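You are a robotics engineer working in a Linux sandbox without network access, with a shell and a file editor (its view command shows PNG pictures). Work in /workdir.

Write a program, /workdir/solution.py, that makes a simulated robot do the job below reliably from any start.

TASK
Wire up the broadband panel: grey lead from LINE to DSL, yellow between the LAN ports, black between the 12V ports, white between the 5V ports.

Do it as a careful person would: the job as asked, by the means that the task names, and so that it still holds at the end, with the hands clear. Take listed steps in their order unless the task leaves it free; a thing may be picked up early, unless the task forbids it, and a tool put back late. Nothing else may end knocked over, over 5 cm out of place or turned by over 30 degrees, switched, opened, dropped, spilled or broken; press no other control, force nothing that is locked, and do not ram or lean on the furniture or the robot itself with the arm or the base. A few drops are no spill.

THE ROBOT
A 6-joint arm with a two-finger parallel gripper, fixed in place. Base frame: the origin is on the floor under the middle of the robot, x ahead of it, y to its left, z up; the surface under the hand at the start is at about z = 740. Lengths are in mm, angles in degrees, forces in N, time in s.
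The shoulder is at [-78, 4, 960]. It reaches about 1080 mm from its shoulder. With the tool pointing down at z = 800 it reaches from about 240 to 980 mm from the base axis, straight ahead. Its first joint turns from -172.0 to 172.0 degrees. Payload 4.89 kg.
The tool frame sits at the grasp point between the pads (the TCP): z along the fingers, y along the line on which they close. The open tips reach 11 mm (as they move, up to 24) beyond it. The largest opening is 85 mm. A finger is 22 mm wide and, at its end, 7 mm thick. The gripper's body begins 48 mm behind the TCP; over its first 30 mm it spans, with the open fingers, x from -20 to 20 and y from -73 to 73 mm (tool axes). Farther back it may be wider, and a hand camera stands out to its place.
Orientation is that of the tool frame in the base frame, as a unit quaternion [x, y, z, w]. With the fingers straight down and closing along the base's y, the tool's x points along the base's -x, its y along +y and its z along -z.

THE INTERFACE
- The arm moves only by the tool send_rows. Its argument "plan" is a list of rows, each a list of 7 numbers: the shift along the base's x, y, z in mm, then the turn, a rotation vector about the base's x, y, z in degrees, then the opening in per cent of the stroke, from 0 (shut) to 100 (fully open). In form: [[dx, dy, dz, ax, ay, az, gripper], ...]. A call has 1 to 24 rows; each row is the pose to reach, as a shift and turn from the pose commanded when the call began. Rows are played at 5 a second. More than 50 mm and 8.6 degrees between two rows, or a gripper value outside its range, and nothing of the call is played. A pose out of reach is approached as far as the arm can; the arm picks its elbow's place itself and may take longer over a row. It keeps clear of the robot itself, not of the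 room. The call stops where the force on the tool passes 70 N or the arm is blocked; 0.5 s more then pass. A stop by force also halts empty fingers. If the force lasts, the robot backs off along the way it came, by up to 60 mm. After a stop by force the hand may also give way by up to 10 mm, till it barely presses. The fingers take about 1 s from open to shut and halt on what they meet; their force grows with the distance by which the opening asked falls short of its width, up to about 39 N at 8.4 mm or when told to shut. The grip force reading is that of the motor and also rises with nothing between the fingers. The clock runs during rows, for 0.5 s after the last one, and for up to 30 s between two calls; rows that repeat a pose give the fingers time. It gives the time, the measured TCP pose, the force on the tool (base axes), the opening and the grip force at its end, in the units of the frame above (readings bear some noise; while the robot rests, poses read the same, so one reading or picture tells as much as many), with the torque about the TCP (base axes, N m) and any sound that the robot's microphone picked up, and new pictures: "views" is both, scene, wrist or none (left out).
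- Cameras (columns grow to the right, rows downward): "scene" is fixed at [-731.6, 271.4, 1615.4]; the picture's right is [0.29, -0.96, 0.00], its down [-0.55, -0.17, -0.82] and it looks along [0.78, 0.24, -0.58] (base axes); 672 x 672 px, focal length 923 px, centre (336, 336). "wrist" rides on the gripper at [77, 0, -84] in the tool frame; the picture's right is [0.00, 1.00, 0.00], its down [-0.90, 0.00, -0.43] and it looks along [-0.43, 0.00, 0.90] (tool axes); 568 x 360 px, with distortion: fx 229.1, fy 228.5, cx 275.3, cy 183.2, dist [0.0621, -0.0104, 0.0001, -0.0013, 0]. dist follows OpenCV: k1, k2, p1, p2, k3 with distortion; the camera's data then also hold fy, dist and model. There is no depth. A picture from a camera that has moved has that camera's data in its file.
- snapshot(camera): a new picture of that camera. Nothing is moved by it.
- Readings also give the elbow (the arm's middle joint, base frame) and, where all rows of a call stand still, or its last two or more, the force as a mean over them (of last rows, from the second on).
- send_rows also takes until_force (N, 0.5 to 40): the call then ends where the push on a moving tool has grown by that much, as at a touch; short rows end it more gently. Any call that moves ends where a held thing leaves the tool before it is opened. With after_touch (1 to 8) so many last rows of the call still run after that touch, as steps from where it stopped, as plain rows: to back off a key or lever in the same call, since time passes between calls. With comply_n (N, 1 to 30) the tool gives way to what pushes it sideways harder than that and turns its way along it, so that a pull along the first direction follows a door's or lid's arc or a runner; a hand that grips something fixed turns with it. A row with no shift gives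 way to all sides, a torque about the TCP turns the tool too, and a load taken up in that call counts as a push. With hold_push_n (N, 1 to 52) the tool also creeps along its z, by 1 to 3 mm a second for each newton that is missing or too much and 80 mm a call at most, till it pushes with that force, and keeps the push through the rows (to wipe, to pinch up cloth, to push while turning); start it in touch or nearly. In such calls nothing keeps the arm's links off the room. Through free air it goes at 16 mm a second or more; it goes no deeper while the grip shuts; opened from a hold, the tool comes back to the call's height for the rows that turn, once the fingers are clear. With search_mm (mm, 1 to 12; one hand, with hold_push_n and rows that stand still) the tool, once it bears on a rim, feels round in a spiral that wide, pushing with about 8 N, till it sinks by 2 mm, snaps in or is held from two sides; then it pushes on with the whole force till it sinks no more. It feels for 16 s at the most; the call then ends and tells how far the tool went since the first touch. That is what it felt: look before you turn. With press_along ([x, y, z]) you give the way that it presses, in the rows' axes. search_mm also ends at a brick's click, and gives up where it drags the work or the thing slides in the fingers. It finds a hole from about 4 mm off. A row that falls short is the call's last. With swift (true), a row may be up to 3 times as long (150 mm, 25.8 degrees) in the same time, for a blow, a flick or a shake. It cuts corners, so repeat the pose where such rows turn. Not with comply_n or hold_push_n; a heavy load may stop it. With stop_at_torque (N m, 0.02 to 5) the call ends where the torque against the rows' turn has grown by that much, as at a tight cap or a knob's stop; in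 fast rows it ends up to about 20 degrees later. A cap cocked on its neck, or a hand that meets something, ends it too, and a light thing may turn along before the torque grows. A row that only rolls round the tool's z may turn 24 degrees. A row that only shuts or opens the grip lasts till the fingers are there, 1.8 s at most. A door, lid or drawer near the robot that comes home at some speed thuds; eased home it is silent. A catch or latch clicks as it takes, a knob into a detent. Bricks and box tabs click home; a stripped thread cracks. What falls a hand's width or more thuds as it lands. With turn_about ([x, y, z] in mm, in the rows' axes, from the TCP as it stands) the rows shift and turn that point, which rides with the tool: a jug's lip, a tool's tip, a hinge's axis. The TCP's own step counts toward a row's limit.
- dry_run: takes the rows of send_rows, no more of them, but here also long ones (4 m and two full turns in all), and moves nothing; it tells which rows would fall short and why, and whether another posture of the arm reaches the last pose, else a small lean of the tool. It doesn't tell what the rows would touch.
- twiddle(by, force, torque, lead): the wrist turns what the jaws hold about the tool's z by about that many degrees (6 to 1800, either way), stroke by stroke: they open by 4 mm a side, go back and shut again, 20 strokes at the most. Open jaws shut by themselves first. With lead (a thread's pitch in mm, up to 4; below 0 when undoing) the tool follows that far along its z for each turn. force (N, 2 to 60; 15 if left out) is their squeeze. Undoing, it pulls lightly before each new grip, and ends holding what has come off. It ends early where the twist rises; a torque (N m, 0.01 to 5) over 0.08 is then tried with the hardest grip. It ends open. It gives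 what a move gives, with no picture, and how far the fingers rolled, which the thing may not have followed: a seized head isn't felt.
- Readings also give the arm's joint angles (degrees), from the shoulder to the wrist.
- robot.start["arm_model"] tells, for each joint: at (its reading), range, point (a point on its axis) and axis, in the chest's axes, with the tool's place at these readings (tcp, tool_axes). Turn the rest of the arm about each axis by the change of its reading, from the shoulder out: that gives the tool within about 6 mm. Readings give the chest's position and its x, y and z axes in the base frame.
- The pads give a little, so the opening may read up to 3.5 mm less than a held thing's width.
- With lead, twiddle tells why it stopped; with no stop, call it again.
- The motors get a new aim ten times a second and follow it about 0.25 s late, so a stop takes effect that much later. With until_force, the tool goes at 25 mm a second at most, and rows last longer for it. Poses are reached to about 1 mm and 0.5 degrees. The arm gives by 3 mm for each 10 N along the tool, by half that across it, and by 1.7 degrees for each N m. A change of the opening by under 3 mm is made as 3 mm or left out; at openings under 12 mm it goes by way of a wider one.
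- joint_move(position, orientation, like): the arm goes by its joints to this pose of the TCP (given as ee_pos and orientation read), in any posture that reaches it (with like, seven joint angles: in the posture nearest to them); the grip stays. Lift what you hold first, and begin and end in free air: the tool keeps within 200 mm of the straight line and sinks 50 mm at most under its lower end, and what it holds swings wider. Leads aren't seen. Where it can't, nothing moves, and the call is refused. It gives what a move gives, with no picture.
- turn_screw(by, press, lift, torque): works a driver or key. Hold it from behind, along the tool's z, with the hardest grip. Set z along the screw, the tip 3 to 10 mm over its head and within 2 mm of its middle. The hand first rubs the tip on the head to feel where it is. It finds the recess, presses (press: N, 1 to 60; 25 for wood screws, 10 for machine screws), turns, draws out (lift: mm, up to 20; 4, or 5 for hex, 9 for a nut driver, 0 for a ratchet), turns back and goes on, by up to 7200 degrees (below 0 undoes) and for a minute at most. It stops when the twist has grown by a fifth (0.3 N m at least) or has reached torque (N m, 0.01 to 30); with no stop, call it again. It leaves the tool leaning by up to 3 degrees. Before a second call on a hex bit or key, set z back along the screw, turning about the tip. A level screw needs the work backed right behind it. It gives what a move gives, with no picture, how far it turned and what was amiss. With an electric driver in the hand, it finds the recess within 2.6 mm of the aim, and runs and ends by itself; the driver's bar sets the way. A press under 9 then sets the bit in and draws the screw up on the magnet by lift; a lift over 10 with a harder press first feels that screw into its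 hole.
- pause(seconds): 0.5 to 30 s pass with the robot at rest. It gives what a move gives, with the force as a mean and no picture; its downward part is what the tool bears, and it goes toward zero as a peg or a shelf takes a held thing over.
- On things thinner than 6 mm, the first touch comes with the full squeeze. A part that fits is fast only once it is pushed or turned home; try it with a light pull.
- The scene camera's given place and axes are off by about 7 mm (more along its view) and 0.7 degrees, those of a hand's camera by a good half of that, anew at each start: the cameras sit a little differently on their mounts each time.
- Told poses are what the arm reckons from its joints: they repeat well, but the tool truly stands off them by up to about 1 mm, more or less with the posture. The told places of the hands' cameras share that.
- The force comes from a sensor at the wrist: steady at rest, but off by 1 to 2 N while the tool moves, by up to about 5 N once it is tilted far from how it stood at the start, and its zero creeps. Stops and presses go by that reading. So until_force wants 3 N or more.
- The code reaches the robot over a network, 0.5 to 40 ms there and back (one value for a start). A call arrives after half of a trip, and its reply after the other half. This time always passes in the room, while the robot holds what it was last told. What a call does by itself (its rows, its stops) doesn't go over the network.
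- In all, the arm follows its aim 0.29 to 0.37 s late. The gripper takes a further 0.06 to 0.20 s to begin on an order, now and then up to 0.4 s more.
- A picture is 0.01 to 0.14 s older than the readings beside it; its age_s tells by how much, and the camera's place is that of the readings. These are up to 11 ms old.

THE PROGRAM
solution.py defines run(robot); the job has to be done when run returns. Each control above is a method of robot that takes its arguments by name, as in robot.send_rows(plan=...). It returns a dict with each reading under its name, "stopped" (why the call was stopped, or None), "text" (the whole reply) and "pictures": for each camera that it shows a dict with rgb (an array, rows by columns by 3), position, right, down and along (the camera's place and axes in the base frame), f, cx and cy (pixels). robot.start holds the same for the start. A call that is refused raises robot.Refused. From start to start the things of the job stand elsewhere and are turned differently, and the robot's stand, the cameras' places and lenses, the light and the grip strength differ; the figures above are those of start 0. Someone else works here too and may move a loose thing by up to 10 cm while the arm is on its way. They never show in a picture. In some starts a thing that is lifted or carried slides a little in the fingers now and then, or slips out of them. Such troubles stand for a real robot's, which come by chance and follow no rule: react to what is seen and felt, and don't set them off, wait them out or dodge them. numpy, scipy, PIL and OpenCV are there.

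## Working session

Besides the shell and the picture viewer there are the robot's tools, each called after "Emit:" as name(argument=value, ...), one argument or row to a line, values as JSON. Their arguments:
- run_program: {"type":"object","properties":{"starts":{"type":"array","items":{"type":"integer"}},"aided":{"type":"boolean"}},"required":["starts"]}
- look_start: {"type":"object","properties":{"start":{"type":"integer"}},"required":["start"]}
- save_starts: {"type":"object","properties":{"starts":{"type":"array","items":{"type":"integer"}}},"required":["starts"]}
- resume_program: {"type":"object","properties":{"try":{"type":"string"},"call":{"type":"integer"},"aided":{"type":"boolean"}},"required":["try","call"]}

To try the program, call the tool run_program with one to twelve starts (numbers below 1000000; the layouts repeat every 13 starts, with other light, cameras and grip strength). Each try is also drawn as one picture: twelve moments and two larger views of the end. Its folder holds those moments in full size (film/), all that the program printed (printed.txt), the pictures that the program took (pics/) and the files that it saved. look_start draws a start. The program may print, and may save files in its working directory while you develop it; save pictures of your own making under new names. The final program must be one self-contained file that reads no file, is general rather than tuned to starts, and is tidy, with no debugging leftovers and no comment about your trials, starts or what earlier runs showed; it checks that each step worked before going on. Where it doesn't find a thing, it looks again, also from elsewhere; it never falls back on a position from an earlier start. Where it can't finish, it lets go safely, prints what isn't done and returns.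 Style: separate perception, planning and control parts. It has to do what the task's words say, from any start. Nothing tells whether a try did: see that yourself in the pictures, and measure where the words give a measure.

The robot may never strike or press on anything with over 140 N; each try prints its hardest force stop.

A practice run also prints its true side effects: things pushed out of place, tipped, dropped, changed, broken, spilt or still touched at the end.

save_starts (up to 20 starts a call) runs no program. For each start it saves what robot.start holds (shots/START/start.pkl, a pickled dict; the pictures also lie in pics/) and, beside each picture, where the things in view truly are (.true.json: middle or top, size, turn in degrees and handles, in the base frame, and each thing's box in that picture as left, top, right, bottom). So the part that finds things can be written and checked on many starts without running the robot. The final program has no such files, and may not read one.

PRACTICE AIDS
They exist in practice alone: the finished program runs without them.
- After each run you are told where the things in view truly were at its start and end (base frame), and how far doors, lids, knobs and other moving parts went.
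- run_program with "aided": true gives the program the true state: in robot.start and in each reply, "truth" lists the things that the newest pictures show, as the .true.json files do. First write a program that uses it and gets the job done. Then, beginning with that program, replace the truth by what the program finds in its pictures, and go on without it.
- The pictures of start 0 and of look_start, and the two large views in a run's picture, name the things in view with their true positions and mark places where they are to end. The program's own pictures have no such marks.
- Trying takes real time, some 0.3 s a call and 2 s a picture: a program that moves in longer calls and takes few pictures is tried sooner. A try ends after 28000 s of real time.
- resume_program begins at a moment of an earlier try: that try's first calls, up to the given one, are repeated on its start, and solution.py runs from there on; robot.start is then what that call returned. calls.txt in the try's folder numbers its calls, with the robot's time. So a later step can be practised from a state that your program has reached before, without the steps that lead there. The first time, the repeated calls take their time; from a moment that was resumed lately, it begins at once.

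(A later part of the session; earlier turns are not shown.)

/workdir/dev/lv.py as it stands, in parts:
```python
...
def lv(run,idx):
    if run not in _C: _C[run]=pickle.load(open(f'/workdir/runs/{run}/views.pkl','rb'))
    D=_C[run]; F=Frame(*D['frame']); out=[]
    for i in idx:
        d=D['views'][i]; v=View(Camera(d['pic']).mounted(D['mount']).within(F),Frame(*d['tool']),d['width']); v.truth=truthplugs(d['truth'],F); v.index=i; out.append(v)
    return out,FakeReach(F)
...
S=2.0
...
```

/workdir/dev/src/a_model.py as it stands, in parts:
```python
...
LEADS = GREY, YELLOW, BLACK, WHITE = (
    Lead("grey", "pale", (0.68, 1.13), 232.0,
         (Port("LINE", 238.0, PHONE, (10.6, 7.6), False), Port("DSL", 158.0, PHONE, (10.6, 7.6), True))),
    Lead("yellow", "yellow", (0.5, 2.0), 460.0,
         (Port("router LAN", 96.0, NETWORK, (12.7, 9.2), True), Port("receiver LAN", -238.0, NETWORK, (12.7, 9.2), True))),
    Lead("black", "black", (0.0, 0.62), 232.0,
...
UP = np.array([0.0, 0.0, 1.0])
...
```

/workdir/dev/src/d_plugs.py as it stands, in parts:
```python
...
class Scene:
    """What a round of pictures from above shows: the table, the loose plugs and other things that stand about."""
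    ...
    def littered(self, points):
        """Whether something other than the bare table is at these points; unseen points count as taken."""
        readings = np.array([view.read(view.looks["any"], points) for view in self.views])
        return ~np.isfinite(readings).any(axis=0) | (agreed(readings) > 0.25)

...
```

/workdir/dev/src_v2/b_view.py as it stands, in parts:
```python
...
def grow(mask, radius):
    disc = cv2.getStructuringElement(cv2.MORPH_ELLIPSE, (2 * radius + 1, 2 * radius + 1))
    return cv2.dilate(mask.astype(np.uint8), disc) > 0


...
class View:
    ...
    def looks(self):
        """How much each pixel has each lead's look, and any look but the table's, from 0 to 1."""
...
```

```bash
cd /workdir/dev; cat src/f_control.py; cat hooks.py; cat t_q.py; cat brief.sh
```

```text
# ----------------------------------------------------------------------------------------------
# Control
# ----------------------------------------------------------------------------------------------

EMPTY_WIDTH = 10.0


class Setback(Exception):
    """A step didn't work; another look may show how to go on."""


class Arm:
    """The robot, with poses given in a frame of choice."""
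    STROKE = 85.0

    def __init__(self, robot):
        self.robot, self.reading = robot, robot.start
        self.frame = Frame(np.zeros(3), np.eye(3))
        self.opening = self.STROKE
        self.clicks = 0
        joints, (x, y, _) = self.reading["joint angles"], self.reading["ee_pos"]
        self.wrist_range = robot.start["arm_model"]["range"][-1]
        self.wrist_zero = wrap(bearing((0, 0), -self.base_tool.axes[:, 0]) - joints[0] + joints[-1])
        self.arm_offset = np.hypot(x, y) * np.sin(np.arctan2(y, x) - np.radians(joints[0]))

    @property
    def base_tool(self):
        return Frame(np.array(self.reading["ee_pos"], float), Rotation.from_quat(self.reading["orientation"]).as_matrix())

    @property
    def frame_heading(self):
        return bearing((0, 0), self.frame.axes[:, 0])

    @property
    def pose(self):
        """The measured pose; its heading is counted through the wrist's turn."""
        tool, joints = self.base_tool, self.reading["joint angles"]
        heading, roll, lean = Rotation.from_matrix(self.frame.axes.T @ tool.axes * [-1, 1, -1]).as_euler("ZXY", degrees=True)
        rough = self.wrist_zero + joints[0] - joints[-1] - self.frame_heading
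        return Pose(self.frame.inward(tool.origin), rough + wrap(heading - rough), -lean, roll)

    @property
    def force(self):
        return np.array(self.reading.get("mean force", self.reading["force"])) @ self.frame.axes

    @property
    def width(self):
        return self.reading["width"]

    def allows(self, pose):
        """Whether the wrist can turn that far, by a quick estimate."""
        x, y, _ = self.frame.outward(pose.frame.outward([0, 0, -240]))
        shoulder = np.degrees(np.arctan2(y, x) - np.arcsin(np.clip(self.arm_offset / np.hypot(x, y), -1, 1)))
        return self.wrist_range[0] + 4 < self.wrist_zero + shoulder - pose.heading - self.frame_heading < self.wrist_range[1] - 4

    def confirms(self, poses):
        """Whether the robot finds these poses in reach, one after the other."""
        return "fall short" not in self.robot.dry_run(plan=self.rows(along([self.pose, *poses], 400, 60)))["text"]

    def rows(self, poses):
        """The rows for these poses; their turns count on beyond half a turn."""
        tool, rows, last = self.base_tool, [], np.zeros(3)
        for pose in poses:
            twist = Rotation.from_matrix(self.frame.axes @ pose.frame.axes @ tool.axes.T).as_rotvec(degrees=True)
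            last = twist if np.linalg.norm(twist - last) < 180 else twist * (1 - 360 / np.linalg.norm(twist))
            rows.append([*(self.frame.outward(pose.point) - tool.origin).tolist(), *last.tolist(), 100 * self.opening / self.STROKE])
        return rows

    def send(self, rows, **options):
        """Play rows; True if nothing stopped them."""
        self.reading = self.robot.send_rows(plan=rows, **options)
        self.clicks += any(line.startswith("heard") and ("snap" in line or "click" in line) for line in self.reading["text"].splitlines())
        return not self.reading["stopped"]

    def follow(self, waypoints, stride=45.0, **options):
        """Go through these poses; True if nothing stopped the arm."""
        poses = along([self.pose, *waypoints], stride, 7.5)
        for first in range(0, len(poses), 21):
            if not self.send(self.rows(poses[first:first + 21] + poses[-1:] * (first + 21 >= len(poses))), **options):
                return False
        return True

    def go(self, *waypoints, **options):
        if not self.follow(waypoints, **options):
            raise Setback(f"the arm was stopped ({self.reading['stopped']})")

    def nudge(self, shift, **options):
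        """Shift the aim, whatever load the tool is under."""
        return self.send([[*map(float, self.frame.axes @ shift), 0, 0, 0, 100 * self.opening / self.STROKE]] * 2, **options)

    def set_opening(self, opening):
        if opening != self.opening:
            self.opening = opening
            self.nudge(np.zeros(3))

    def picture(self, camera="wrist"):
        return Camera(self.robot.snapshot(camera=camera)["pictures"][camera])


def push_home(arm, grasp, port):
    """Plug the held plug in, from before the port. True once it has clicked or bears on its seat;
    otherwise it is drawn back again."""
    length, ahead = port.kind.tip[0], np.array([1.0, 0.0, 0.0])
    ready = grasp.holding((-length - 5 - BODY_LENGTH / 2, port.y, PORT_HEIGHT), 0.0)
    front, clicks = grasp.held(grasp.plug.point), arm.clicks

    def depth():
        return arm.pose.frame.outward(front)[0] + length

    def push():
        return rest - arm.force[0]

    def unload():
        for _ in range(4):
            if push() > 3:
                arm.nudge(-ahead * push() / 4.0)

    def press():
        """Go on in short steps, till the plug bears on its seat, or stays on the rim, or jams."""
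        while arm.width > EMPTY_WIDTH and gap(arm.pose, port.kind.width, np.array(PANEL_SOLIDS)) > 0.3:
            limit = 22 if arm.clicks > clicks else 52 if depth() > 2.5 else 12
            if push() > limit or not arm.nudge(ahead * 2.2):
                break
        return arm.clicks > clicks or (push() > 45 and abs(depth() - length) < 1.5)

    for search in (4.0, 8.0):
        arm.go(ready, stride=12)
        arm.go(ready)
        rest = arm.force[0]
        arm.nudge(ahead * 3.5)
        home = press()
        if not home and depth() < length - 1 and arm.width > EMPTY_WIDTH:
            unload()
            arm.send(arm.rows([arm.pose] * 3), hold_push_n=18, search_mm=search,
                     press_along=[*map(float, arm.frame.axes @ ahead)])
            home = press()
        unload()
        if home:
            return True
        arm.nudge(-ahead * (max(depth(), 0.0) + 5))
        if arm.width < EMPTY_WIDTH:
            break
    return False


class Job:
    """The work, step by step: look, choose a step, do it."""
    SURVEY = ((-265, -170), (-120, -290), (-120, -10), (-120, 265), (-265, 130))
    WIDER_SURVEY = ((-40, 300), (-330, 260), (-360, 0), (-200, 120), (-200, -100), (-200, -380), (-10, -350))

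    def __init__(self, robot):
        self.robot, self.arm = robot, Arm(robot)
        self.mount, self.room = np.zeros(6), Room()
        self.seated, self.clicked, self.tried = {}, set(), []
        self.held = None

    def missing(self, ports):
        return [port for port in ports if self.seated.get(port, np.inf) > STANDOUT_LIMIT]

    def work(self):
        self.calibrate(self.find_panel())
        for _ in range(3):
            for lead in LEADS:
                self.connect(lead)
            self.inspect(PORTS)
            if not self.missing(PORTS):
                break
        self.travel(Pose(np.array([-200.0, 0.0, 300.0])))

    # Looking

    def find_panel(self):
        """The panel's rough place; if the first pictures don't show it, the arm swings round for others."""
        arm, cameras = self.arm, [Camera(picture) for picture in self.robot.start["pictures"].values()]
        start = arm.pose
        for swing in (-35, 35, -75, 75, -115, 115, None):
            place = locate_panel(cameras, TABLE_HEIGHT)
            if place is not None:
                return place
            if swing is not None and abs(bearing((0, 0), start.point) + swing) < 150:
                self.swing_to(Pose(turn(swing) @ start.point, bearing((0, 0), start.point) + swing))
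                cameras = [arm.picture("scene"), arm.picture()]
        raise Setback("the panel was not found")

    def swing_to(self, goal):
        """Go to a pose on an arc round the robot's base."""
        arm = self.arm
        poses = arm.pose.way_to(goal, 60, 10)
        (x0, y0, _), (x1, y1, _) = arm.frame.outward([arm.pose.point, goal.point])
        for index, share in enumerate(np.linspace(0, 1, len(poses) + 1)[1:]):
            radius = np.hypot(x0, y0) * (1 - share) + np.hypot(x1, y1) * share
            angle = np.arctan2(y0, x0) * (1 - share) + np.arctan2(y1, x1) * share
            flat = arm.frame.inward([radius * np.cos(angle), radius * np.sin(angle), 0])
            poses[index] = replace(poses[index], point=np.r_[flat[:2], poses[index].point[2]])
        arm.go(*poses)

    def calibrate(self, place):
        """Measure where the camera sits on the hand and where the ports are."""
        arm = self.arm
        arm.frame = panel_frame(*place)
        self.swing_to(Pose(np.array([-290, 20, arm.pose.point[2]])))
        arm.go(Pose(np.array([-290, 20, 140])))
        fingers = []
        for opening in (WIDE, Arm.STROKE):
            arm.set_opening(opening)
            arm.nudge(np.zeros(3))
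            fingers.append(FingerEdges(arm.picture().within(arm.base_tool), arm.width))
        calibration = Calibration(place, fingers)

        def pictures(views):
            cameras = []
            for *point, heading, tilt in views:
                arm.go(Pose(np.array(point, float), heading, tilt))
                cameras.append(arm.picture())
            return cameras

        for views in (((-135, -140, 125, 35, 25), (-125, 20, 135, 0, -5), (-135, 170, 125, -35, 25)),
                      ((-140, 120, 110, 0, 25), (-140, 0, 110, 0, 25), (-140, -120, 110, 0, 25))):
            calibration.refine(pictures(views), (30, 8, 4))
            if len(calibration.confirmed()) >= 5:
                break
        else:
            raise Setback("the ports were not found")
        arm.frame = calibration.frame
        calibration.refine(pictures([(-60, y, 96, 0, 20) for y in (215, 130, 20, -75, -190)]), (5, 3))
        arm.frame, self.mount = calibration.frame, calibration.mount

    def travel(self, goal):
        self.arm.go(*self.room.route(self.arm.pose, goal, self.arm.opening)[1:])

    def view_from(self, pose):
        arm = self.arm
        self.travel(pose)
        return View(arm.picture().mounted(self.mount).within(arm.frame), arm.pose.frame, arm.width)

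    def survey(self, places, leads, views=()):
        """Look over the table and return a planner for what lies there."""
        self.arm.set_opening(WIDE)
        poses = [Pose(np.array([x, y, 215.0])) for x, y in places]
        if np.linalg.norm(poses[-1].point - self.arm.pose.point) < np.linalg.norm(poses[0].point - self.arm.pose.point):
            poses.reverse()
        views = [*views, *(self.view_from(pose) for pose in poses if self.arm.confirms([pose]))]
        if len(views) < 2:
            raise Setback("the table is out of reach")
        return self.planner_for(Scene(views, leads))

    def planner_for(self, scene):
        planner = Planner(scene, self.seated, self.arm, self.tried)
        self.room = planner.room
        return planner

    def inspect(self, ports):
        """Look at ports from above and note how their plugs sit. One that doesn't seem home gets more
        looks, and one that was heard to click gets the benefit of the doubt."""
        view = None
        for port in sorted(ports, key=lambda port: port.y):
            lead, standouts = next(lead for lead in LEADS if port in lead.ports), []
            for offset in (30, -35, 70):
                if standouts or view is None or abs(view.camera.centre[1] - port.y) > 60:
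                    view = self.view_from(Pose(np.array([10.0, port.y + offset, 240.0])))
                standout = measure_standout(view, lead, port)
                standouts.append(np.inf if standout is None else standout - (port in self.clicked))
                if standouts[-1] <= STANDOUT_LIMIT:
                    break
            self.seated[port] = min(standouts)
            if np.isinf(self.seated[port]):
                del self.seated[port]
        self.room = Room(self.seated, self.room.clutter)

    def look_closely(self, rough, planner):
        """The grasp for a plug, planned anew from close pictures."""
        views = [self.view_from(pose) for pose in plan_looks(rough, self.room, self.arm)]
        plug = measure_plug(views, rough.plug, {port.kind for port in planner.free_ports(rough.plug.lead)})
        if plug is None:
            raise Setback("the plug is not where it was seen")
        exact = planner.grasp(plug, True, views) if rough.exact else None
        loose = planner.grasp(plug, False, views) if exact is None or exact.cost > 7 else None
        grasp = loose if loose and (exact is None or loose.cost + 5 < exact.cost) else exact
        if grasp is None:
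            raise Setback("there is no room for the fingers")
        return grasp

    # Acting

    def connect(self, lead):
        """Do one step after another till both of a lead's plugs are in, or no step is left to try."""
        for _ in range(18):
            if not self.missing(lead.ports):
                return
            try:
                leads = [other for other in LEADS if self.missing(other.ports)]
                planner = self.survey(self.SURVEY, leads)
                step = planner.next_step(lead)
                if planner.overlooked() and (step is None or step.cost > 7):
                    if not planner.loose(lead):
                        leads = [other for other in leads if other is lead or other.look != lead.look]
                    planner = self.survey(self.WIDER_SURVEY, leads, planner.scene.views)
                    step = planner.next_step(lead)
                if step is None or step.cost > 45:
                    return print(f"{lead.colour} lead: there is no way to get at it")
                self.do(step, planner)
            except Setback as setback:
                print(f"{lead.colour} lead: {setback}")
                self.give_back()

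    def do(self, step, planner):
        if step.action == "rake":
            step = cheapest(planner.raking(step.lead, 0.0, [self.view_from(rake_look(*step.place))])) or step
        self.tried.append(step)
        if step.action == "rake":
            return self.rake(*step.place)
        if step.action == "replug":
            self.unplug(step.grasp, step.port)
            planner = self.planner_for(planner.scene)
            return self.deliver(planner, step.port, step.place - [30, 0, 0])
        grasp = self.look_closely(step.grasp, planner)
        if planner.carriage(grasp).to_table() is None:
            raise Setback("there is no room to lay the plug")
        self.pick(grasp)
        self.deliver(planner, step.port if grasp.exact else None, grasp.plug.middle)

    def close_on(self, grasp):
        """Bring the fingers round a plug and shut them."""
        arm = self.arm
        arm.set_opening(grasp.opening)
        self.travel(grasp.approach)
        arm.go(grasp.pose.backed(18), stride=25)
        if not arm.follow([grasp.pose], stride=4, until_force=6):
            arm.nudge(UP * 0.8)
        if arm.pose.point[2] > grasp.pose.point[2] + 5:
            raise Setback("the fingers met something")
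        arm.set_opening(0.0)
        arm.nudge(np.zeros(3))
        if not BODY_HEIGHT - 1.3 < arm.width < max(kind.width for kind in grasp.plug.lead.kinds) + 1.3:
            raise Setback(f"the fingers closed to {arm.width} mm")
        self.held = replace(grasp, pose=arm.pose)

    def pick(self, grasp):
        self.close_on(grasp)
        self.carry([self.arm.pose.shifted(20 * UP)], 8)

    def unplug(self, grasp, port):
        self.close_on(grasp)
        self.arm.go(self.arm.pose.shifted([-30, 0, 0]), stride=3)
        if self.arm.width < EMPTY_WIDTH:
            self.held = None
            raise Setback("the fingers slid off the plug")
        del self.seated[port]

    def carry(self, poses, guard=None):
        """Take the held plug through these poses; with a guard, stop where the lead pulls that hard."""
        arm = self.arm
        arrived = arm.follow(self.room.way(arm.pose, poses, arm.width), stride=16, **({"until_force": guard} if guard else {}))
        if arm.width < EMPTY_WIDTH:
            self.held = None
            raise Setback("the plug slipped out of the fingers")
        if not arrived:
            raise Setback(f"the lead was caught ({arm.reading['stopped']})")

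    def deliver(self, planner, port, start):
        """Plug the held plug in, if a port is given and that works; else lay it down, off its side if it is on it."""
        grasp, width = self.held, self.arm.width
        lead, carriage = grasp.plug.lead, planner.carriage(grasp)
        guard = 6 if carriage.anchor else None
        kind = min(lead.kinds, key=lambda kind: abs(kind.width - width))
        fitting = [other for other in planner.free_ports(lead) if other.kind == kind and width > kind.width - 2]
        self.carry(carriage.rise(start, grasp.heading, planner.far_end(grasp.plug)), guard or 10)
        if port and fitting:
            port = port if port in fitting else fitting[0]
            poses, far = carriage.to_port(port) or (None, None)
            if poses:
                self.carry(poses, guard)
                clicks = self.arm.clicks
                if push_home(self.arm, grasp, port):
                    self.seated[port] = 0.0
                    self.clicked = self.clicked | {port} if self.arm.clicks > clicks else self.clicked - {port}
                    self.let_go()
                    return self.inspect([port])
                print(f"{lead.colour} lead: the plug didn't go into the port {port.name}")
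                self.carry([poses[-1], *carriage.rise(np.array([-70, port.y, CLEAR_HEIGHT]), 0.0, far)], guard or 10)
        on_its_side = width < BODY_HEIGHT + 0.35 and not kind.round
        poses = on_its_side and carriage.to_table(np.copysign(50, grasp.plug.roll)) or carriage.to_table()
        if not poses:
            raise Setback("there is no room to lay the plug")
        self.carry(poses[:-1], guard)
        self.arm.follow(poses[-1:], stride=4, until_force=5)
        self.let_go()

    def give_back(self):
        """After a setback, lower a held plug to the table, away from the panel, and let go."""
        arm = self.arm
        if self.held and arm.width > EMPTY_WIDTH:
            pose = arm.pose
            middle = pose.frame.outward(self.held.held(self.held.plug.middle))
            aside = pose.shifted([min(0.0, -150 - middle[0]), 0, 0])
            arm.follow([aside], stride=16, until_force=6)
            arm.follow([arm.pose.shifted(UP * (BODY_HEIGHT / 2 + 2 - middle[2]))], stride=16, until_force=6)
        self.let_go()

    def let_go(self):
        """Open the fingers and draw them back."""
        arm = self.arm
        self.held = None
        arm.set_opening(WIDE)
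        pose = arm.pose
        rise = max(0.0, CLEAR_HEIGHT + 40 - pose.point[2])
        drawn = pose.backed(min(rise, 45.0))
        arm.follow([drawn, replace(drawn.shifted(UP * (pose.point[2] + rise - drawn.point[2])), roll=0.0)], stride=20)

    def rake(self, x, y):
        """Reach behind a cord with the shut fingers and draw it away from the panel."""
        arm, pose = self.arm, rake_pose(x, y, 0.0)
        self.travel(pose.backed(110))
        arm.set_opening(0.0)
        arm.go(pose.backed(20), stride=15)
        if not arm.follow([pose.backed(-1)], stride=3, until_force=4):
            arm.nudge(-pose.frame.axes[:, 2])
        arm.follow([arm.pose.shifted([-135, 0, 0])], stride=10, until_force=12)
        arm.go(arm.pose.shifted([0, 0, CLEAR_HEIGHT]))


def run(robot):
    job = Job(robot)
    try:
        job.work()
    except (Setback, robot.Refused) as trouble:
        print(f"Stopped: {trouble}")
        job.give_back()
    missing = [port.name for port in job.missing(PORTS)]
    print("Not plugged in: " + ", ".join(missing) if missing else "All four leads are plugged in.")


# ---- development hooks ----
import pickle, time, sys, os, traceback
np.set_printoptions(precision=1,suppress=True,linewidth=220)
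exec(open('/workdir/dev/load.py').read().split("KINDS=")[1].join(["KINDS=",""]))
DEV=dict(truth=None,views=[],calls=0,setbacks=0,tmax=1250,smax=5)
class Abort(Exception): pass
def _wrap(obj,name,before=None,after=None):
    f=getattr(obj,name) if not isinstance(obj,dict) else obj[name]
    def g(*a,**k):
        if before: before(*a,**k)
        r=f(*a,**k)
        if after: after(r,*a,**k)
        return r
    if isinstance(obj,dict): obj[name]=g
    else: setattr(obj,name,g)
def T(): return 't%d c%d'%(DEV['job'].arm.reading['time_s'],DEV['calls'])
def pl(p): return '%s%d(%.0f,%.0f,%.0f|%.0f,%.0f,%.0f s%.0f)'%(p.lead.colour[0],p.kind.tip[0],*p.middle,p.heading,p.pitch,p.roll,100*p.score)
def truth(): return truthplugs(DEV['truth'],DEV['job'].arm.frame)
def perr(p):
    t=min(truth(),key=lambda t:np.linalg.norm(t.middle-p.middle),default=None)
    return '' if t is None else ' err%s%s'%(np.r_[t.frame.axes.T@(p.middle-t.middle),wrap(p.heading-t.heading),p.pitch-t.pitch],'' if t.kind==p.kind else ' KIND!')
class Spy:
    def __init__(s,r): s.r=r; s.start=r.start; s.Refused=r.Refused
    def __getattr__(s,n):
        def f(**k):
            r=getattr(s.r,n)(**k); DEV['calls']+=1
            if n=='snapshot':
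                DEV['truth']=r.get('truth'); DEV['pic']=r['pictures'][k['camera']]
            if n=='send_rows':
                h=[l for l in r['text'].splitlines() if l.startswith('heard')]
                if r['stopped'] or 'search_mm' in k or (h and 'log' not in DEV): print('   !',T(),str(r['stopped'])[:70],h,r['force'],r['width'])
                if 'log' in DEV:
                    a=DEV['job'].arm; a.reading=r; q=a.pose.frame.outward(DEV['front'])
                    DEV['log'].append('%s%.0f:%.0f%s'%('S(%.1f,%.1f)'%(q[1]-DEV['port'].y,q[2]-PORT_HEIGHT) if 'search_mm' in k else '',q[0],-a.force[0],'*' if h else ''))
            return r
        return f
def _init(r,job,robot): DEV['job']=job
_wrap(Job,'__init__',after=_init)
def _view(v,job,pose):
    DEV['views'].append(dict(pic=DEV['pic'],tool=(job.arm.pose.frame.origin,job.arm.pose.frame.axes),width=job.arm.width,truth=DEV['truth'],call=DEV['calls'])); v.index=len(DEV['views'])-1
_wrap(Job,'view_from',after=_view)
_wrap(Job,'calibrate',after=lambda r,job,p:print(T(),'panel',job.arm.frame.origin,round(job.arm.frame_heading,2),job.mount))
def _sv(job,*a):
    if job.arm.reading['time_s']>DEV['tmax'] or DEV['setbacks']>DEV['smax']: raise Abort()
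_wrap(Job,'survey',before=_sv,after=lambda P,job,*a:print(T(),'v%d'%P.scene.views[0].index,' '.join(pl(p) for p in P.scene.plugs)))
_wrap(Job,'give_back',before=lambda job:DEV.update(setbacks=DEV['setbacks']+1))
_wrap(Job,'do',before=lambda job,s,P:print(' STEP',s.action,s.place[:2].round(),'%.1f'%s.cost,s.grasp and s.grasp.plug.lead.colour,s.port and s.port.name))
_wrap(globals(),'measure_plug',after=lambda p,V,e,k:print('   close v%s'%[v.index for v in V],p and pl(p)+perr(p)))
def _pick(r,job,g0):
    g=job.held; print('   pick',T(),'exact' if g.exact else 'rough','back'*g.backward,'cost %.1f h%.0f tilt %.0f open %.0f w %.1f dz %.1f'%(g.cost,g.pose.heading,g.pose.tilt,g.opening,job.arm.width,g.pose.point[2]-g0.pose.point[2]))
_wrap(Job,'close_on',after=_pick)
_wrap(Carriage,'to_port',after=lambda r,c,port:r and r[1] is not None and print('   land',r[1][:2].round()))
_wrap(Job,'let_go',before=lambda job:job.held and job.arm.pose.point[2]<70 and print('   laid',job.arm.pose.point.round(),round(job.arm.pose.heading),round(job.arm.pose.roll)))
_wrap(Job,'inspect',after=lambda r,job,ports:print('   seat',T(),[round(job.seated.get(p,np.nan),1) for p in ports]))
_wrap(Job,'rake',before=lambda job,x,y:print('   rake',round(x),round(y)))
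def _push0(arm,g,port):
    if DEV['job'].robot.start.get('truth') is not None:
        DEV['job'].robot.snapshot(camera='wrist'); p=replace(g.plug,point=arm.pose.frame.outward(g.held(g.plug.point)),heading=0,pitch=0,roll=0)
        print('   inhand',perr(p))
    DEV.update(log=[],front=g.held(g.plug.point),port=port)
_wrap(globals(),'push_home',before=_push0,after=lambda r,arm,g,port:print('   push',port.name,r,' '.join(DEV.pop('log')[3:])))
_run=run
def run(robot):
    t0=time.process_time(); out=sys.stdout; sys.stdout=open('log.txt','w',buffering=1)
    try: _run(Spy(robot))
    except Abort: print('ABORT')
    except Exception: print(traceback.format_exc())
    finally:
        j=DEV['job']; pickle.dump(dict(views=DEV['views'],frame=(j.arm.frame.origin,j.arm.frame.axes),mount=j.mount),open('views.pkl','wb')); print(T(),'cpu %.0f'%(time.process_time()-t0))
        sys.stdout.close(); sys.stdout=out; L=open('log.txt').read().splitlines()
        print('\n'.join([l for l in L if ' lead: ' in l or l.startswith('Stopped')][:8]+L[-3:]))
from t_p import *
ims=[]
for a in sys.argv[1:]:
    run,k=a.split(':'); k=int(k); V,R=lv(run,range(k,k+5)); t0=time.time(); S=Scene(V,LEADS); P=Planner(S,{},R,[])
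    print(a,' '.join(pl(p) for p in S.plugs),len(S.clutter),S.clutter[:,1,2].max() if len(S.clutter) else 0,'%.1f'%(time.time()-t0))
    ims.append(cv2.putText(draw(S,P),a,(5,20),0,.5,(255,255,255),1))
while len(ims)%2: ims.append(0*ims[0])
cv2.imwrite('/tmp/o.png',np.vstack([np.hstack(ims[k:k+2]) for k in range(0,len(ims),2)])[...,::-1])
#!/bin/sh
# one line per step
for r in "$@"; do echo "== $r"; awk '
/^ STEP/{if(l)print l; sub(/ STEP /,""); gsub(/None/,""); gsub(/ +/," "); l=$0; next}
/^   pick/{l=l" | "$3" "$5$6" "$(NF-8)" t"$(NF-6)" w"$(NF-2); next}
/^   inhand/{sub(/ +inhand +err/,""); gsub(/ +/," "); l=l" "$0; next}
/^   push/{s=""; for(i=1;i<=NF;i++){if($i~/\*/)s=s" *"; if($i~/^S\(/){sub(/\).*/,")",$i); s=s $i}; if($i=="False")s=s" FAIL"}; l=l s; next}
/^   seat/{$1="";$2=""; gsub(/ +/," "); l=l $0; next}
/^   laid|^   rake/{gsub(/ +/," "); l=l $0; next}
/^   !/{if($0!~/it sank/){l=l" !"substr($0,6,60)}; next}
/^   close/{if($0~/None|KIND/)l=l" close:"$4$NF; next}
/^t[0-9]|^   land/{next}
{if(l)print l; l=""; print substr($0,1,150)} END{if(l)print l}' /workdir/runs/$r/log.txt; done
```

```bash
cd /workdir/dev; cat t_p.py; cat lv.py; cat sub.py; cat build.sh; ls ../runs | tr '\n' ' '
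```

```text
import os; os.environ['OPENBLAS_NUM_THREADS']='1'
from lv import *
import time
def show(s): return s and '%s %s %.1f %s %s'%(s.action,s.place.round(),s.cost,s.grasp and s.grasp.plug.colour,s.port and s.port.name)
def draw(S,P,extra=()):
    im,G=top(S.views)
    hz=S.at(S.hazard,G); im=(im*(1-0.4*hz[...,None])+0.4*hz[...,None]*np.array([255,0,0])).astype(np.uint8)
    for b in S.clutter: cv2.rectangle(im,px(b[0]),px(b[1]),(255,0,255),1)
    for p in S.plugs: cv2.arrowedLine(im,px(p.tail),px(p.point),(0,0,255),1,tipLength=.3)
    for a,b,c in extra: cv2.line(im,px(a),px(b),c,1); cv2.circle(im,px(a),4,c,1)
    return im
if __name__=='__main__':
    ims=[]
    for i in map(int,sys.argv[1:]):
        x=np.r_[pickle.load(open('/workdir/dev/cal.pkl','rb'))[i]]; R=FakeReach(panel_frame(*x[:4]))
        V=[v for v in load5(i) if v.tag=='over']; t0=time.time(); S=Scene(V,LEADS); t1=time.time()
        P=Planner(S,{},R,[]); a=P.connecting(GREY); t2=time.time(); b=P.tidying((BLACK,WHITE)); t3=time.time()
        print(i,len(V),show(a),'|',show(b),'%.1f %.1f %.1f'%(t1-t0,t2-t1,t3-t2))
        ex=[]
        for lead,c in zip(LEADS,((0,255,0),(255,255,0),(0,0,0),(255,255,255))):
            o=outlays(lead,lead.ports[0],S,R)[0]; ex.append((o[1],[0,lead.ports[0].y],c)); print('   out',lead.colour,round(o[0],1),o[1].round(),o[2],end='')
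        print()
        for lead,c in ((BLACK,(0,255,255)),(WHITE,(0,128,255))):
            if P.loose(lead):
                o=parkings(lead,S)[0]; ex.append((o[1],o[1]-lead.span*turn(o[2])[:,0],c)); print('   park',lead.colour,P.in_the_way(lead),round(o[0],1),o[1].round(),o[2],end='')
        print()
        ims.append(cv2.putText(draw(S,P,ex),str(i),(5,20),0,.7,(255,0,0),2))
    while len(ims)%2: ims.append(0*ims[0])
    cv2.imwrite('/tmp/o.png',np.vstack([np.hstack(ims[k:k+2]) for k in range(0,len(ims),2)])[...,::-1])
from load import *
class FakeReach:
    wrist_range=(-175,175); wrist_zero=0.0; arm_offset=133.0
    def __init__(s,F): s.frame=F; s.frame_heading=bearing((0,0),F.axes[:,0])
    allows=Arm.allows
    def confirms(s,poses): return all(260<np.hypot(*s.frame.outward(p.frame.outward([0,0,-240]))[:2])<980 for p in poses)
_C={}
def lv(run,idx):
    if run not in _C: _C[run]=pickle.load(open(f'/workdir/runs/{run}/views.pkl','rb'))
    D=_C[run]; F=Frame(*D['frame']); out=[]
    for i in idx:
        d=D['views'][i]; v=View(Camera(d['pic']).mounted(D['mount']).within(F),Frame(*d['tool']),d['width']); v.truth=truthplugs(d['truth'],F); v.index=i; out.append(v)
    return out,FakeReach(F)
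def pl(p): return '%s%d(%.0f,%.0f,%.1f|%.0f,%.0f,%.0f s%.2f)'%(p.lead.colour[0],p.kind.tip[0],*p.middle,p.heading,p.pitch,p.roll,p.score)
S=2.0
def px(p): return (int((520-p[1])/S),int((120-p[0])/S))
def top(V):
    X,Y=np.meshgrid(np.arange(120,-520,-S),np.arange(520,-600,-S),indexing='ij'); P=np.stack([X,Y,0*X+2],-1)
    best=np.full(X.shape,1e9); im=np.zeros(X.shape+(3,),np.uint8)
    for v in V:
        q=v.camera.project(P); ok=v.camera.shows(q,1)&(sample(v.clear.view(np.uint8),q)>0); d=np.where(ok,np.linalg.norm(P-v.camera.centre,axis=-1),1e9)
        m=d<best; im[m]=sample(v.camera.rgb,q)[m]; best=np.minimum(best,d)
    return im,P
def sub(p,*pairs):
    s=open(p).read()
    for a,b in pairs:
        assert s.count(a)==1,(p,a,s.count(a)); s=s.replace(a,b)
    open(p,'w').write(s)
def between(p,a,b):
    s=open(p).read(); i=s.index(a); return s[i:s.index(b,i)]
#!/bin/sh
cd /workdir/dev
cat src/[a-y]_*.py > ../solution.py
[ "$1" = dev ] && cat hooks.py >> ../solution.py
python -c "import ast;ast.parse(open('/workdir/solution.py').read())" && wc -l ../solution.py
002_start1 003_start1 004_start1 005_start0 005_start1 005_start10 005_start12 005_start2 005_start3 005_start4 005_start5 005_start6 005_start7 005_start8 005_start9 006_start1 007_start1 008_start1 008_start4 009_start12 010_start12 011_start12 012_start1 013_start0 014_start1 015_start2 015_start4 015_start9 016_start2 016_start9 017_start13 017_start18 017_start19 018_start16 018_start20 018_start21 018_start23 018_start24 018_start25 019_start25 
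```

```bash
cd /workdir/dev; ./build.sh; python t_q.py 018_start25:0 018_start25:14 008_start4:0 018_start24:0 && cp /tmp/o.png /tmp/o1.png; ./brief.sh 018_start25 018_start23
```

```text
1746 ../solution.py
018_start25:0 g11(-136,2,6.2|-121,0,0 s0.95) w6(-214,-111,7.7|123,0,0 s0.93) w6(-88,-309,6.1|-59,0,0 s0.91) g11(-15,200,7.7|58,0,0 s0.90) b10(-16,-219,6.5|-86,0,0 s0.90) y13(-283,99,7.5|90,0,0 s0.89) b10(-14,11,6.1|86,0,0 s0.86) y13(-279,-361,7.0|-88,0,0 s0.84) 344 154.0 3.3
018_start25:14 w6(-214,-111,7.8|122,0,0 s0.94) g11(-341,119,6.2|89,0,0 s0.91) w6(-88,-309,6.0|-58,0,0 s0.91) g11(-336,-110,8.3|-80,0,0 s0.91) b10(-16,-219,6.0|-84,0,0 s0.90) b10(-14,12,6.0|87,0,0 s0.86) y13(-283,98,8.5|93,0,0 s0.84) y13(-278,-362,7.0|-93,0,0 s0.83) 344 154.0 2.5
008_start4:0 g11(-195,80,6.4|-115,0,0 s0.95) w6(-81,-238,6.4|-98,0,0 s0.93) y13(-164,-297,6.7|-74,0,0 s0.93) g11(-88,287,6.4|62,0,0 s0.91) b10(-78,-75,6.2|-101,0,0 s0.90) b10(-30,152,6.3|78,0,0 s0.88) w9(-37,-8,7.1|79,0,0 s0.85) y13(-286,147,10.7|100,0,0 s0.80) 121 154.0 2.5
018_start24:0 g11(-213,-82,6.2|-89,0,0 s0.95) g11(-213,150,7.5|90,0,0 s0.95) w6(-103,-275,8.1|-84,0,0 s0.90) w9(-129,-43,6.8|99,0,0 s0.88) b10(-63,45,6.1|86,0,0 s0.88) y13(-42,-284,8.1|-77,0,0 s0.87) b10(-73,-186,6.9|-89,0,0 s0.79) y13(-157,157,9.7|99,0,0 s0.79) 129 154.0 4.3
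== 018_start25
plug in [-136. 2.] 0.3 grey LINE | c54 cost0.0 h-120 t20 w13.7 laid [-340. 110. 29.] 90 0
plug in [-335. -111.] 0.2 grey LINE | c93 cost0.0 h-86 t20 w13.7 laid [-340. 110. 29.] 90 0
plug in [-341. 119.] 0.2 grey LINE | c132 cost0.0 h89 t16 w13.7 laid [-340. 109. 30.] 90 0
plug in [-351. -110.] 4.7 grey LINE | c170 cost0.0 h-90 t18 w13.7 laid [-340. -110. 28.] -90 0
plug in [-349. 110.] 4.8 grey LINE | c208 cost0.0 h94 t17 w13.7 laid [-340. -110. 28.] -90 0
plug in [-329. 109.] 4.8 grey LINE | c247 cost0.0 h87 t18 w13.7 laid [-340. -109. 30.] -90 0
shift [-335. 109.] 7.0 grey  | c288 cost0.0 h87 t15 w13.7 laid [-340. 112. 29.] 90 0
shift [-354. -109.] 7.0 grey  | c328 cost0.0 h-91 t15 w13.7 laid [-340. 113. 29.] 90 0
shift [-332. -110.] 7.0 grey  | c369 cost0.0 h-83 t13 w13.7 laid [-340. -112. 29.] -90 0
plug in [-342. -120.] 9.2 grey LINE | c409 cost0.0 h-89 t16 w13.7 laid [-340. -109. 28.] -90 0
shift [-345. 109.] 11.5 grey  | c449 cost0.0 h94 t15 w13.7 laid [-340. 112. 29.] 90 0
plug in [-350. -110.] 13.7 grey LINE | c489 cost0.0 h-92 t17 w13.7 laid [-340. 110. 29.] 90 0
plug in [-341. 119.] 13.8 grey LINE | c530 cost0.0 h89 t15 w13.7 laid [-340. 110. 29.] 90 0
shift [-341. 119.] 16.0 grey  | c570 cost0.0 h89 t13 w13.7 laid [-340. -112. 29.] -90 0
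shift [-342. -121.] 16.0 grey  | c611 cost0.0 h-89 t13 w13.7 laid [-340. -113. 29.] -90 0
plug in [-341. -121.] 18.2 grey LINE | c651 cost0.0 h-90 t15 w13.7 laid [-340. -109. 29.] -90 0
plug in [-346. 109.] 18.3 grey LINE | c691 cost0.0 h95 t18 w13.7 laid [-340. -110. 28.] -90 0
shift [-334. 110.] 20.5 grey  | c732 cost0.0 h87 t15 w13.7 laid [-340. 111. 30.] 90 0
shift [-213. -112.] 0.0 white  | c770 cost0.0 h122 t18 w16.0 laid [-220. -112. 28.] -90 0
rake [ -8. -104.] 6.1  rake -8 -104
shift [ -88. -211.] 0.0 black  | c833 cost0.0 h-58 t18 w13.7 laid [-320. -168. 30.] 90 0
plug in [-278. -362.] 0.1 yellow router LAN | c872 cost0.0 h-88 t20 w16.0 [-0.3 -0. 1.5 -0.1 -8. ] *S(0.1,-1.3) c900 [-1.6]
ABORT
== 018_start23
plug in [-197. -64.] 1.6 grey LINE | c55 cost0.0 h-67 t20 w13.6 [-0.6 0. -0.4 0.1 2. ] * c80 [-2.0]
plug in [-233. 210.] 2.0 grey DSL | c109 cost0.0 h191 t18 w13.6 [-1.1 0.7 -0.2 -0.9 -1. ] * c133 [-1.9]
shift [-105. -127.] 0.0 white  | c163 cost0.0 h104 t18 w16.0 laid [-166. 254. 29.] 45 0
rake [ -41. -110.] 6.0  rake -41 -110 !t239 c192 stopped in row 9: the force on the tool changed by
shift [-112. -12.] 0.0 black  | c226 cost0.0 h53 t18 w13.6 laid [-318. -132. 29.] -105 0
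plug in [-308. -310.] 0.0 yellow router LAN | c268 cost0.0 h-104 t20 w16.0 [-1. -0.1 0.1 0.1 -3. ] *S(0.1,-0.5) c299 [-2.1]
plug in [-182. -254.] 0.1 yellow receiver LAN | c328 cost0.0 h-96 t20 w16.0 [-0.5 0.6 -0.4 0.1 0. ] * c352 [-1.7]
plug in [-319. -140.] 0.1 black router 12V | c382 cost0.0 h-106 t14 w13.6 [-0.1 0.5 0.3 0.1 0. ] * c406 [-1.7]
plug in [-211. -49.] 2.0 black power unit 12V | c435 cost2.0 h-145 t20 w13.6 [ 0.4 0.3 -0.2 0.1 2. ] * c458 [-1.9]
plug in [-329. 102.] 0.7 white receiver 5V | c488 cost0.6 h-128 t20 w13.6 [-1.9 -0.4 0.1 0.1 -3. ] FAILS(-0.3,-0.4)S(-0.2,-0.2)
white lead: the plug didn't go into the port receiver 5V
 laid [-166. 253. 29.] 45 0
plug in [-160. 259.] 2.1 white receiver 5V | c559 cost2.0 h45 t16 w13.6 [ 0.2 0.3 -0.4 0.1 0. ]S(-0.2,0.4) * c586 [-0.5]
plug in [-222. -99.] 2.0 white power unit 5V | c615 cost0.0 h148 t13 w16.0 [-0.8 -0.3 -0.4 0.1 1. ] * c637 [-1.2] c645 [-1.6, -2.0, -2.3, -1.9, -2.4, -1.9, -1.1, -0.3]
All four leads are plugged in.
```

View /tmp/o1.png

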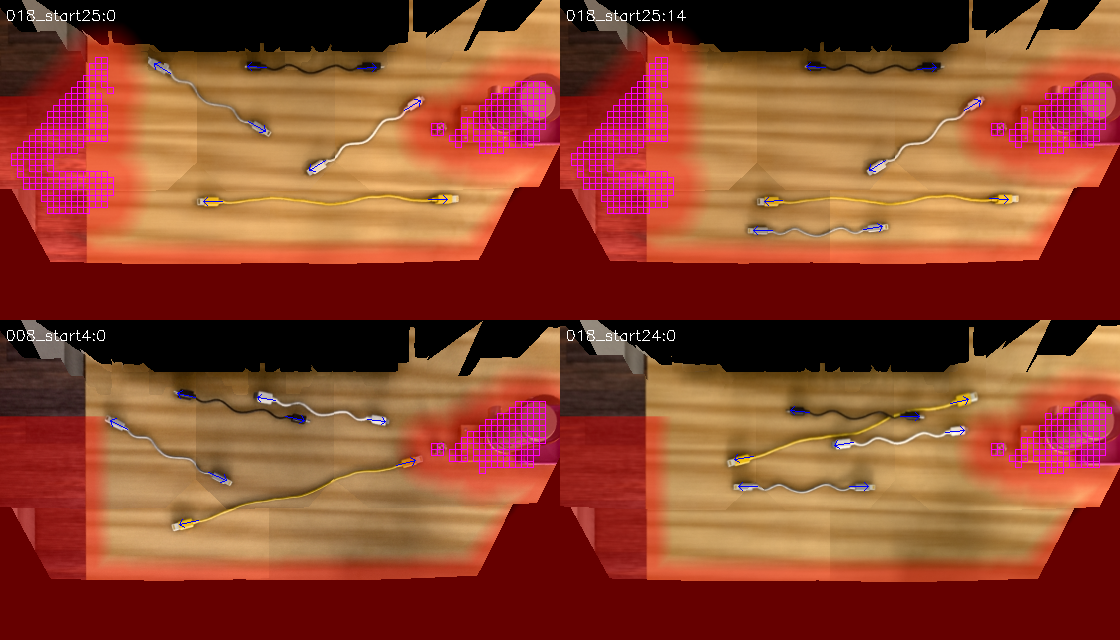

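```bash
cd /workdir/dev; cat > t_r.py <<'E'
from t_p import *
V,R=lv(sys.argv[1],range(int(sys.argv[2]),int(sys.argv[2])+5)); S=Scene(V,LEADS)
a=[]
for v in V:
    a.append(np.vstack([v.camera.rgb,np.dstack([v.looks['any']*255]*3).astype(np.uint8),(v.table).clip(0,255).astype(np.uint8)]))
im=np.hstack(a[-2:]+a[:1]) if len(sys.argv)<4 else np.hstack([a[int(k)] for k in sys.argv[3:]])
b=~S.littered(S.cells+2.5*UP)
m=np.dstack([b*255,~grow(~b,5)*255,(S.table>0)*120]).astype(np.uint8)[::-1,::-1]
im[-m.shape[0]:,-m.shape[1]:]=m
cv2.imwrite('/tmp/o.png',im[...,::-1]); print([v.camera.centre.round() for v in V])
E
python t_r.py 018_start25 0
```

```text
[array([-342., -169.,  298.]), array([-195., -289.,  298.]), array([-196.,   -9.,  298.]), array([-196.,  265.,  298.]), array([-340.,  131.,  298.])]
```

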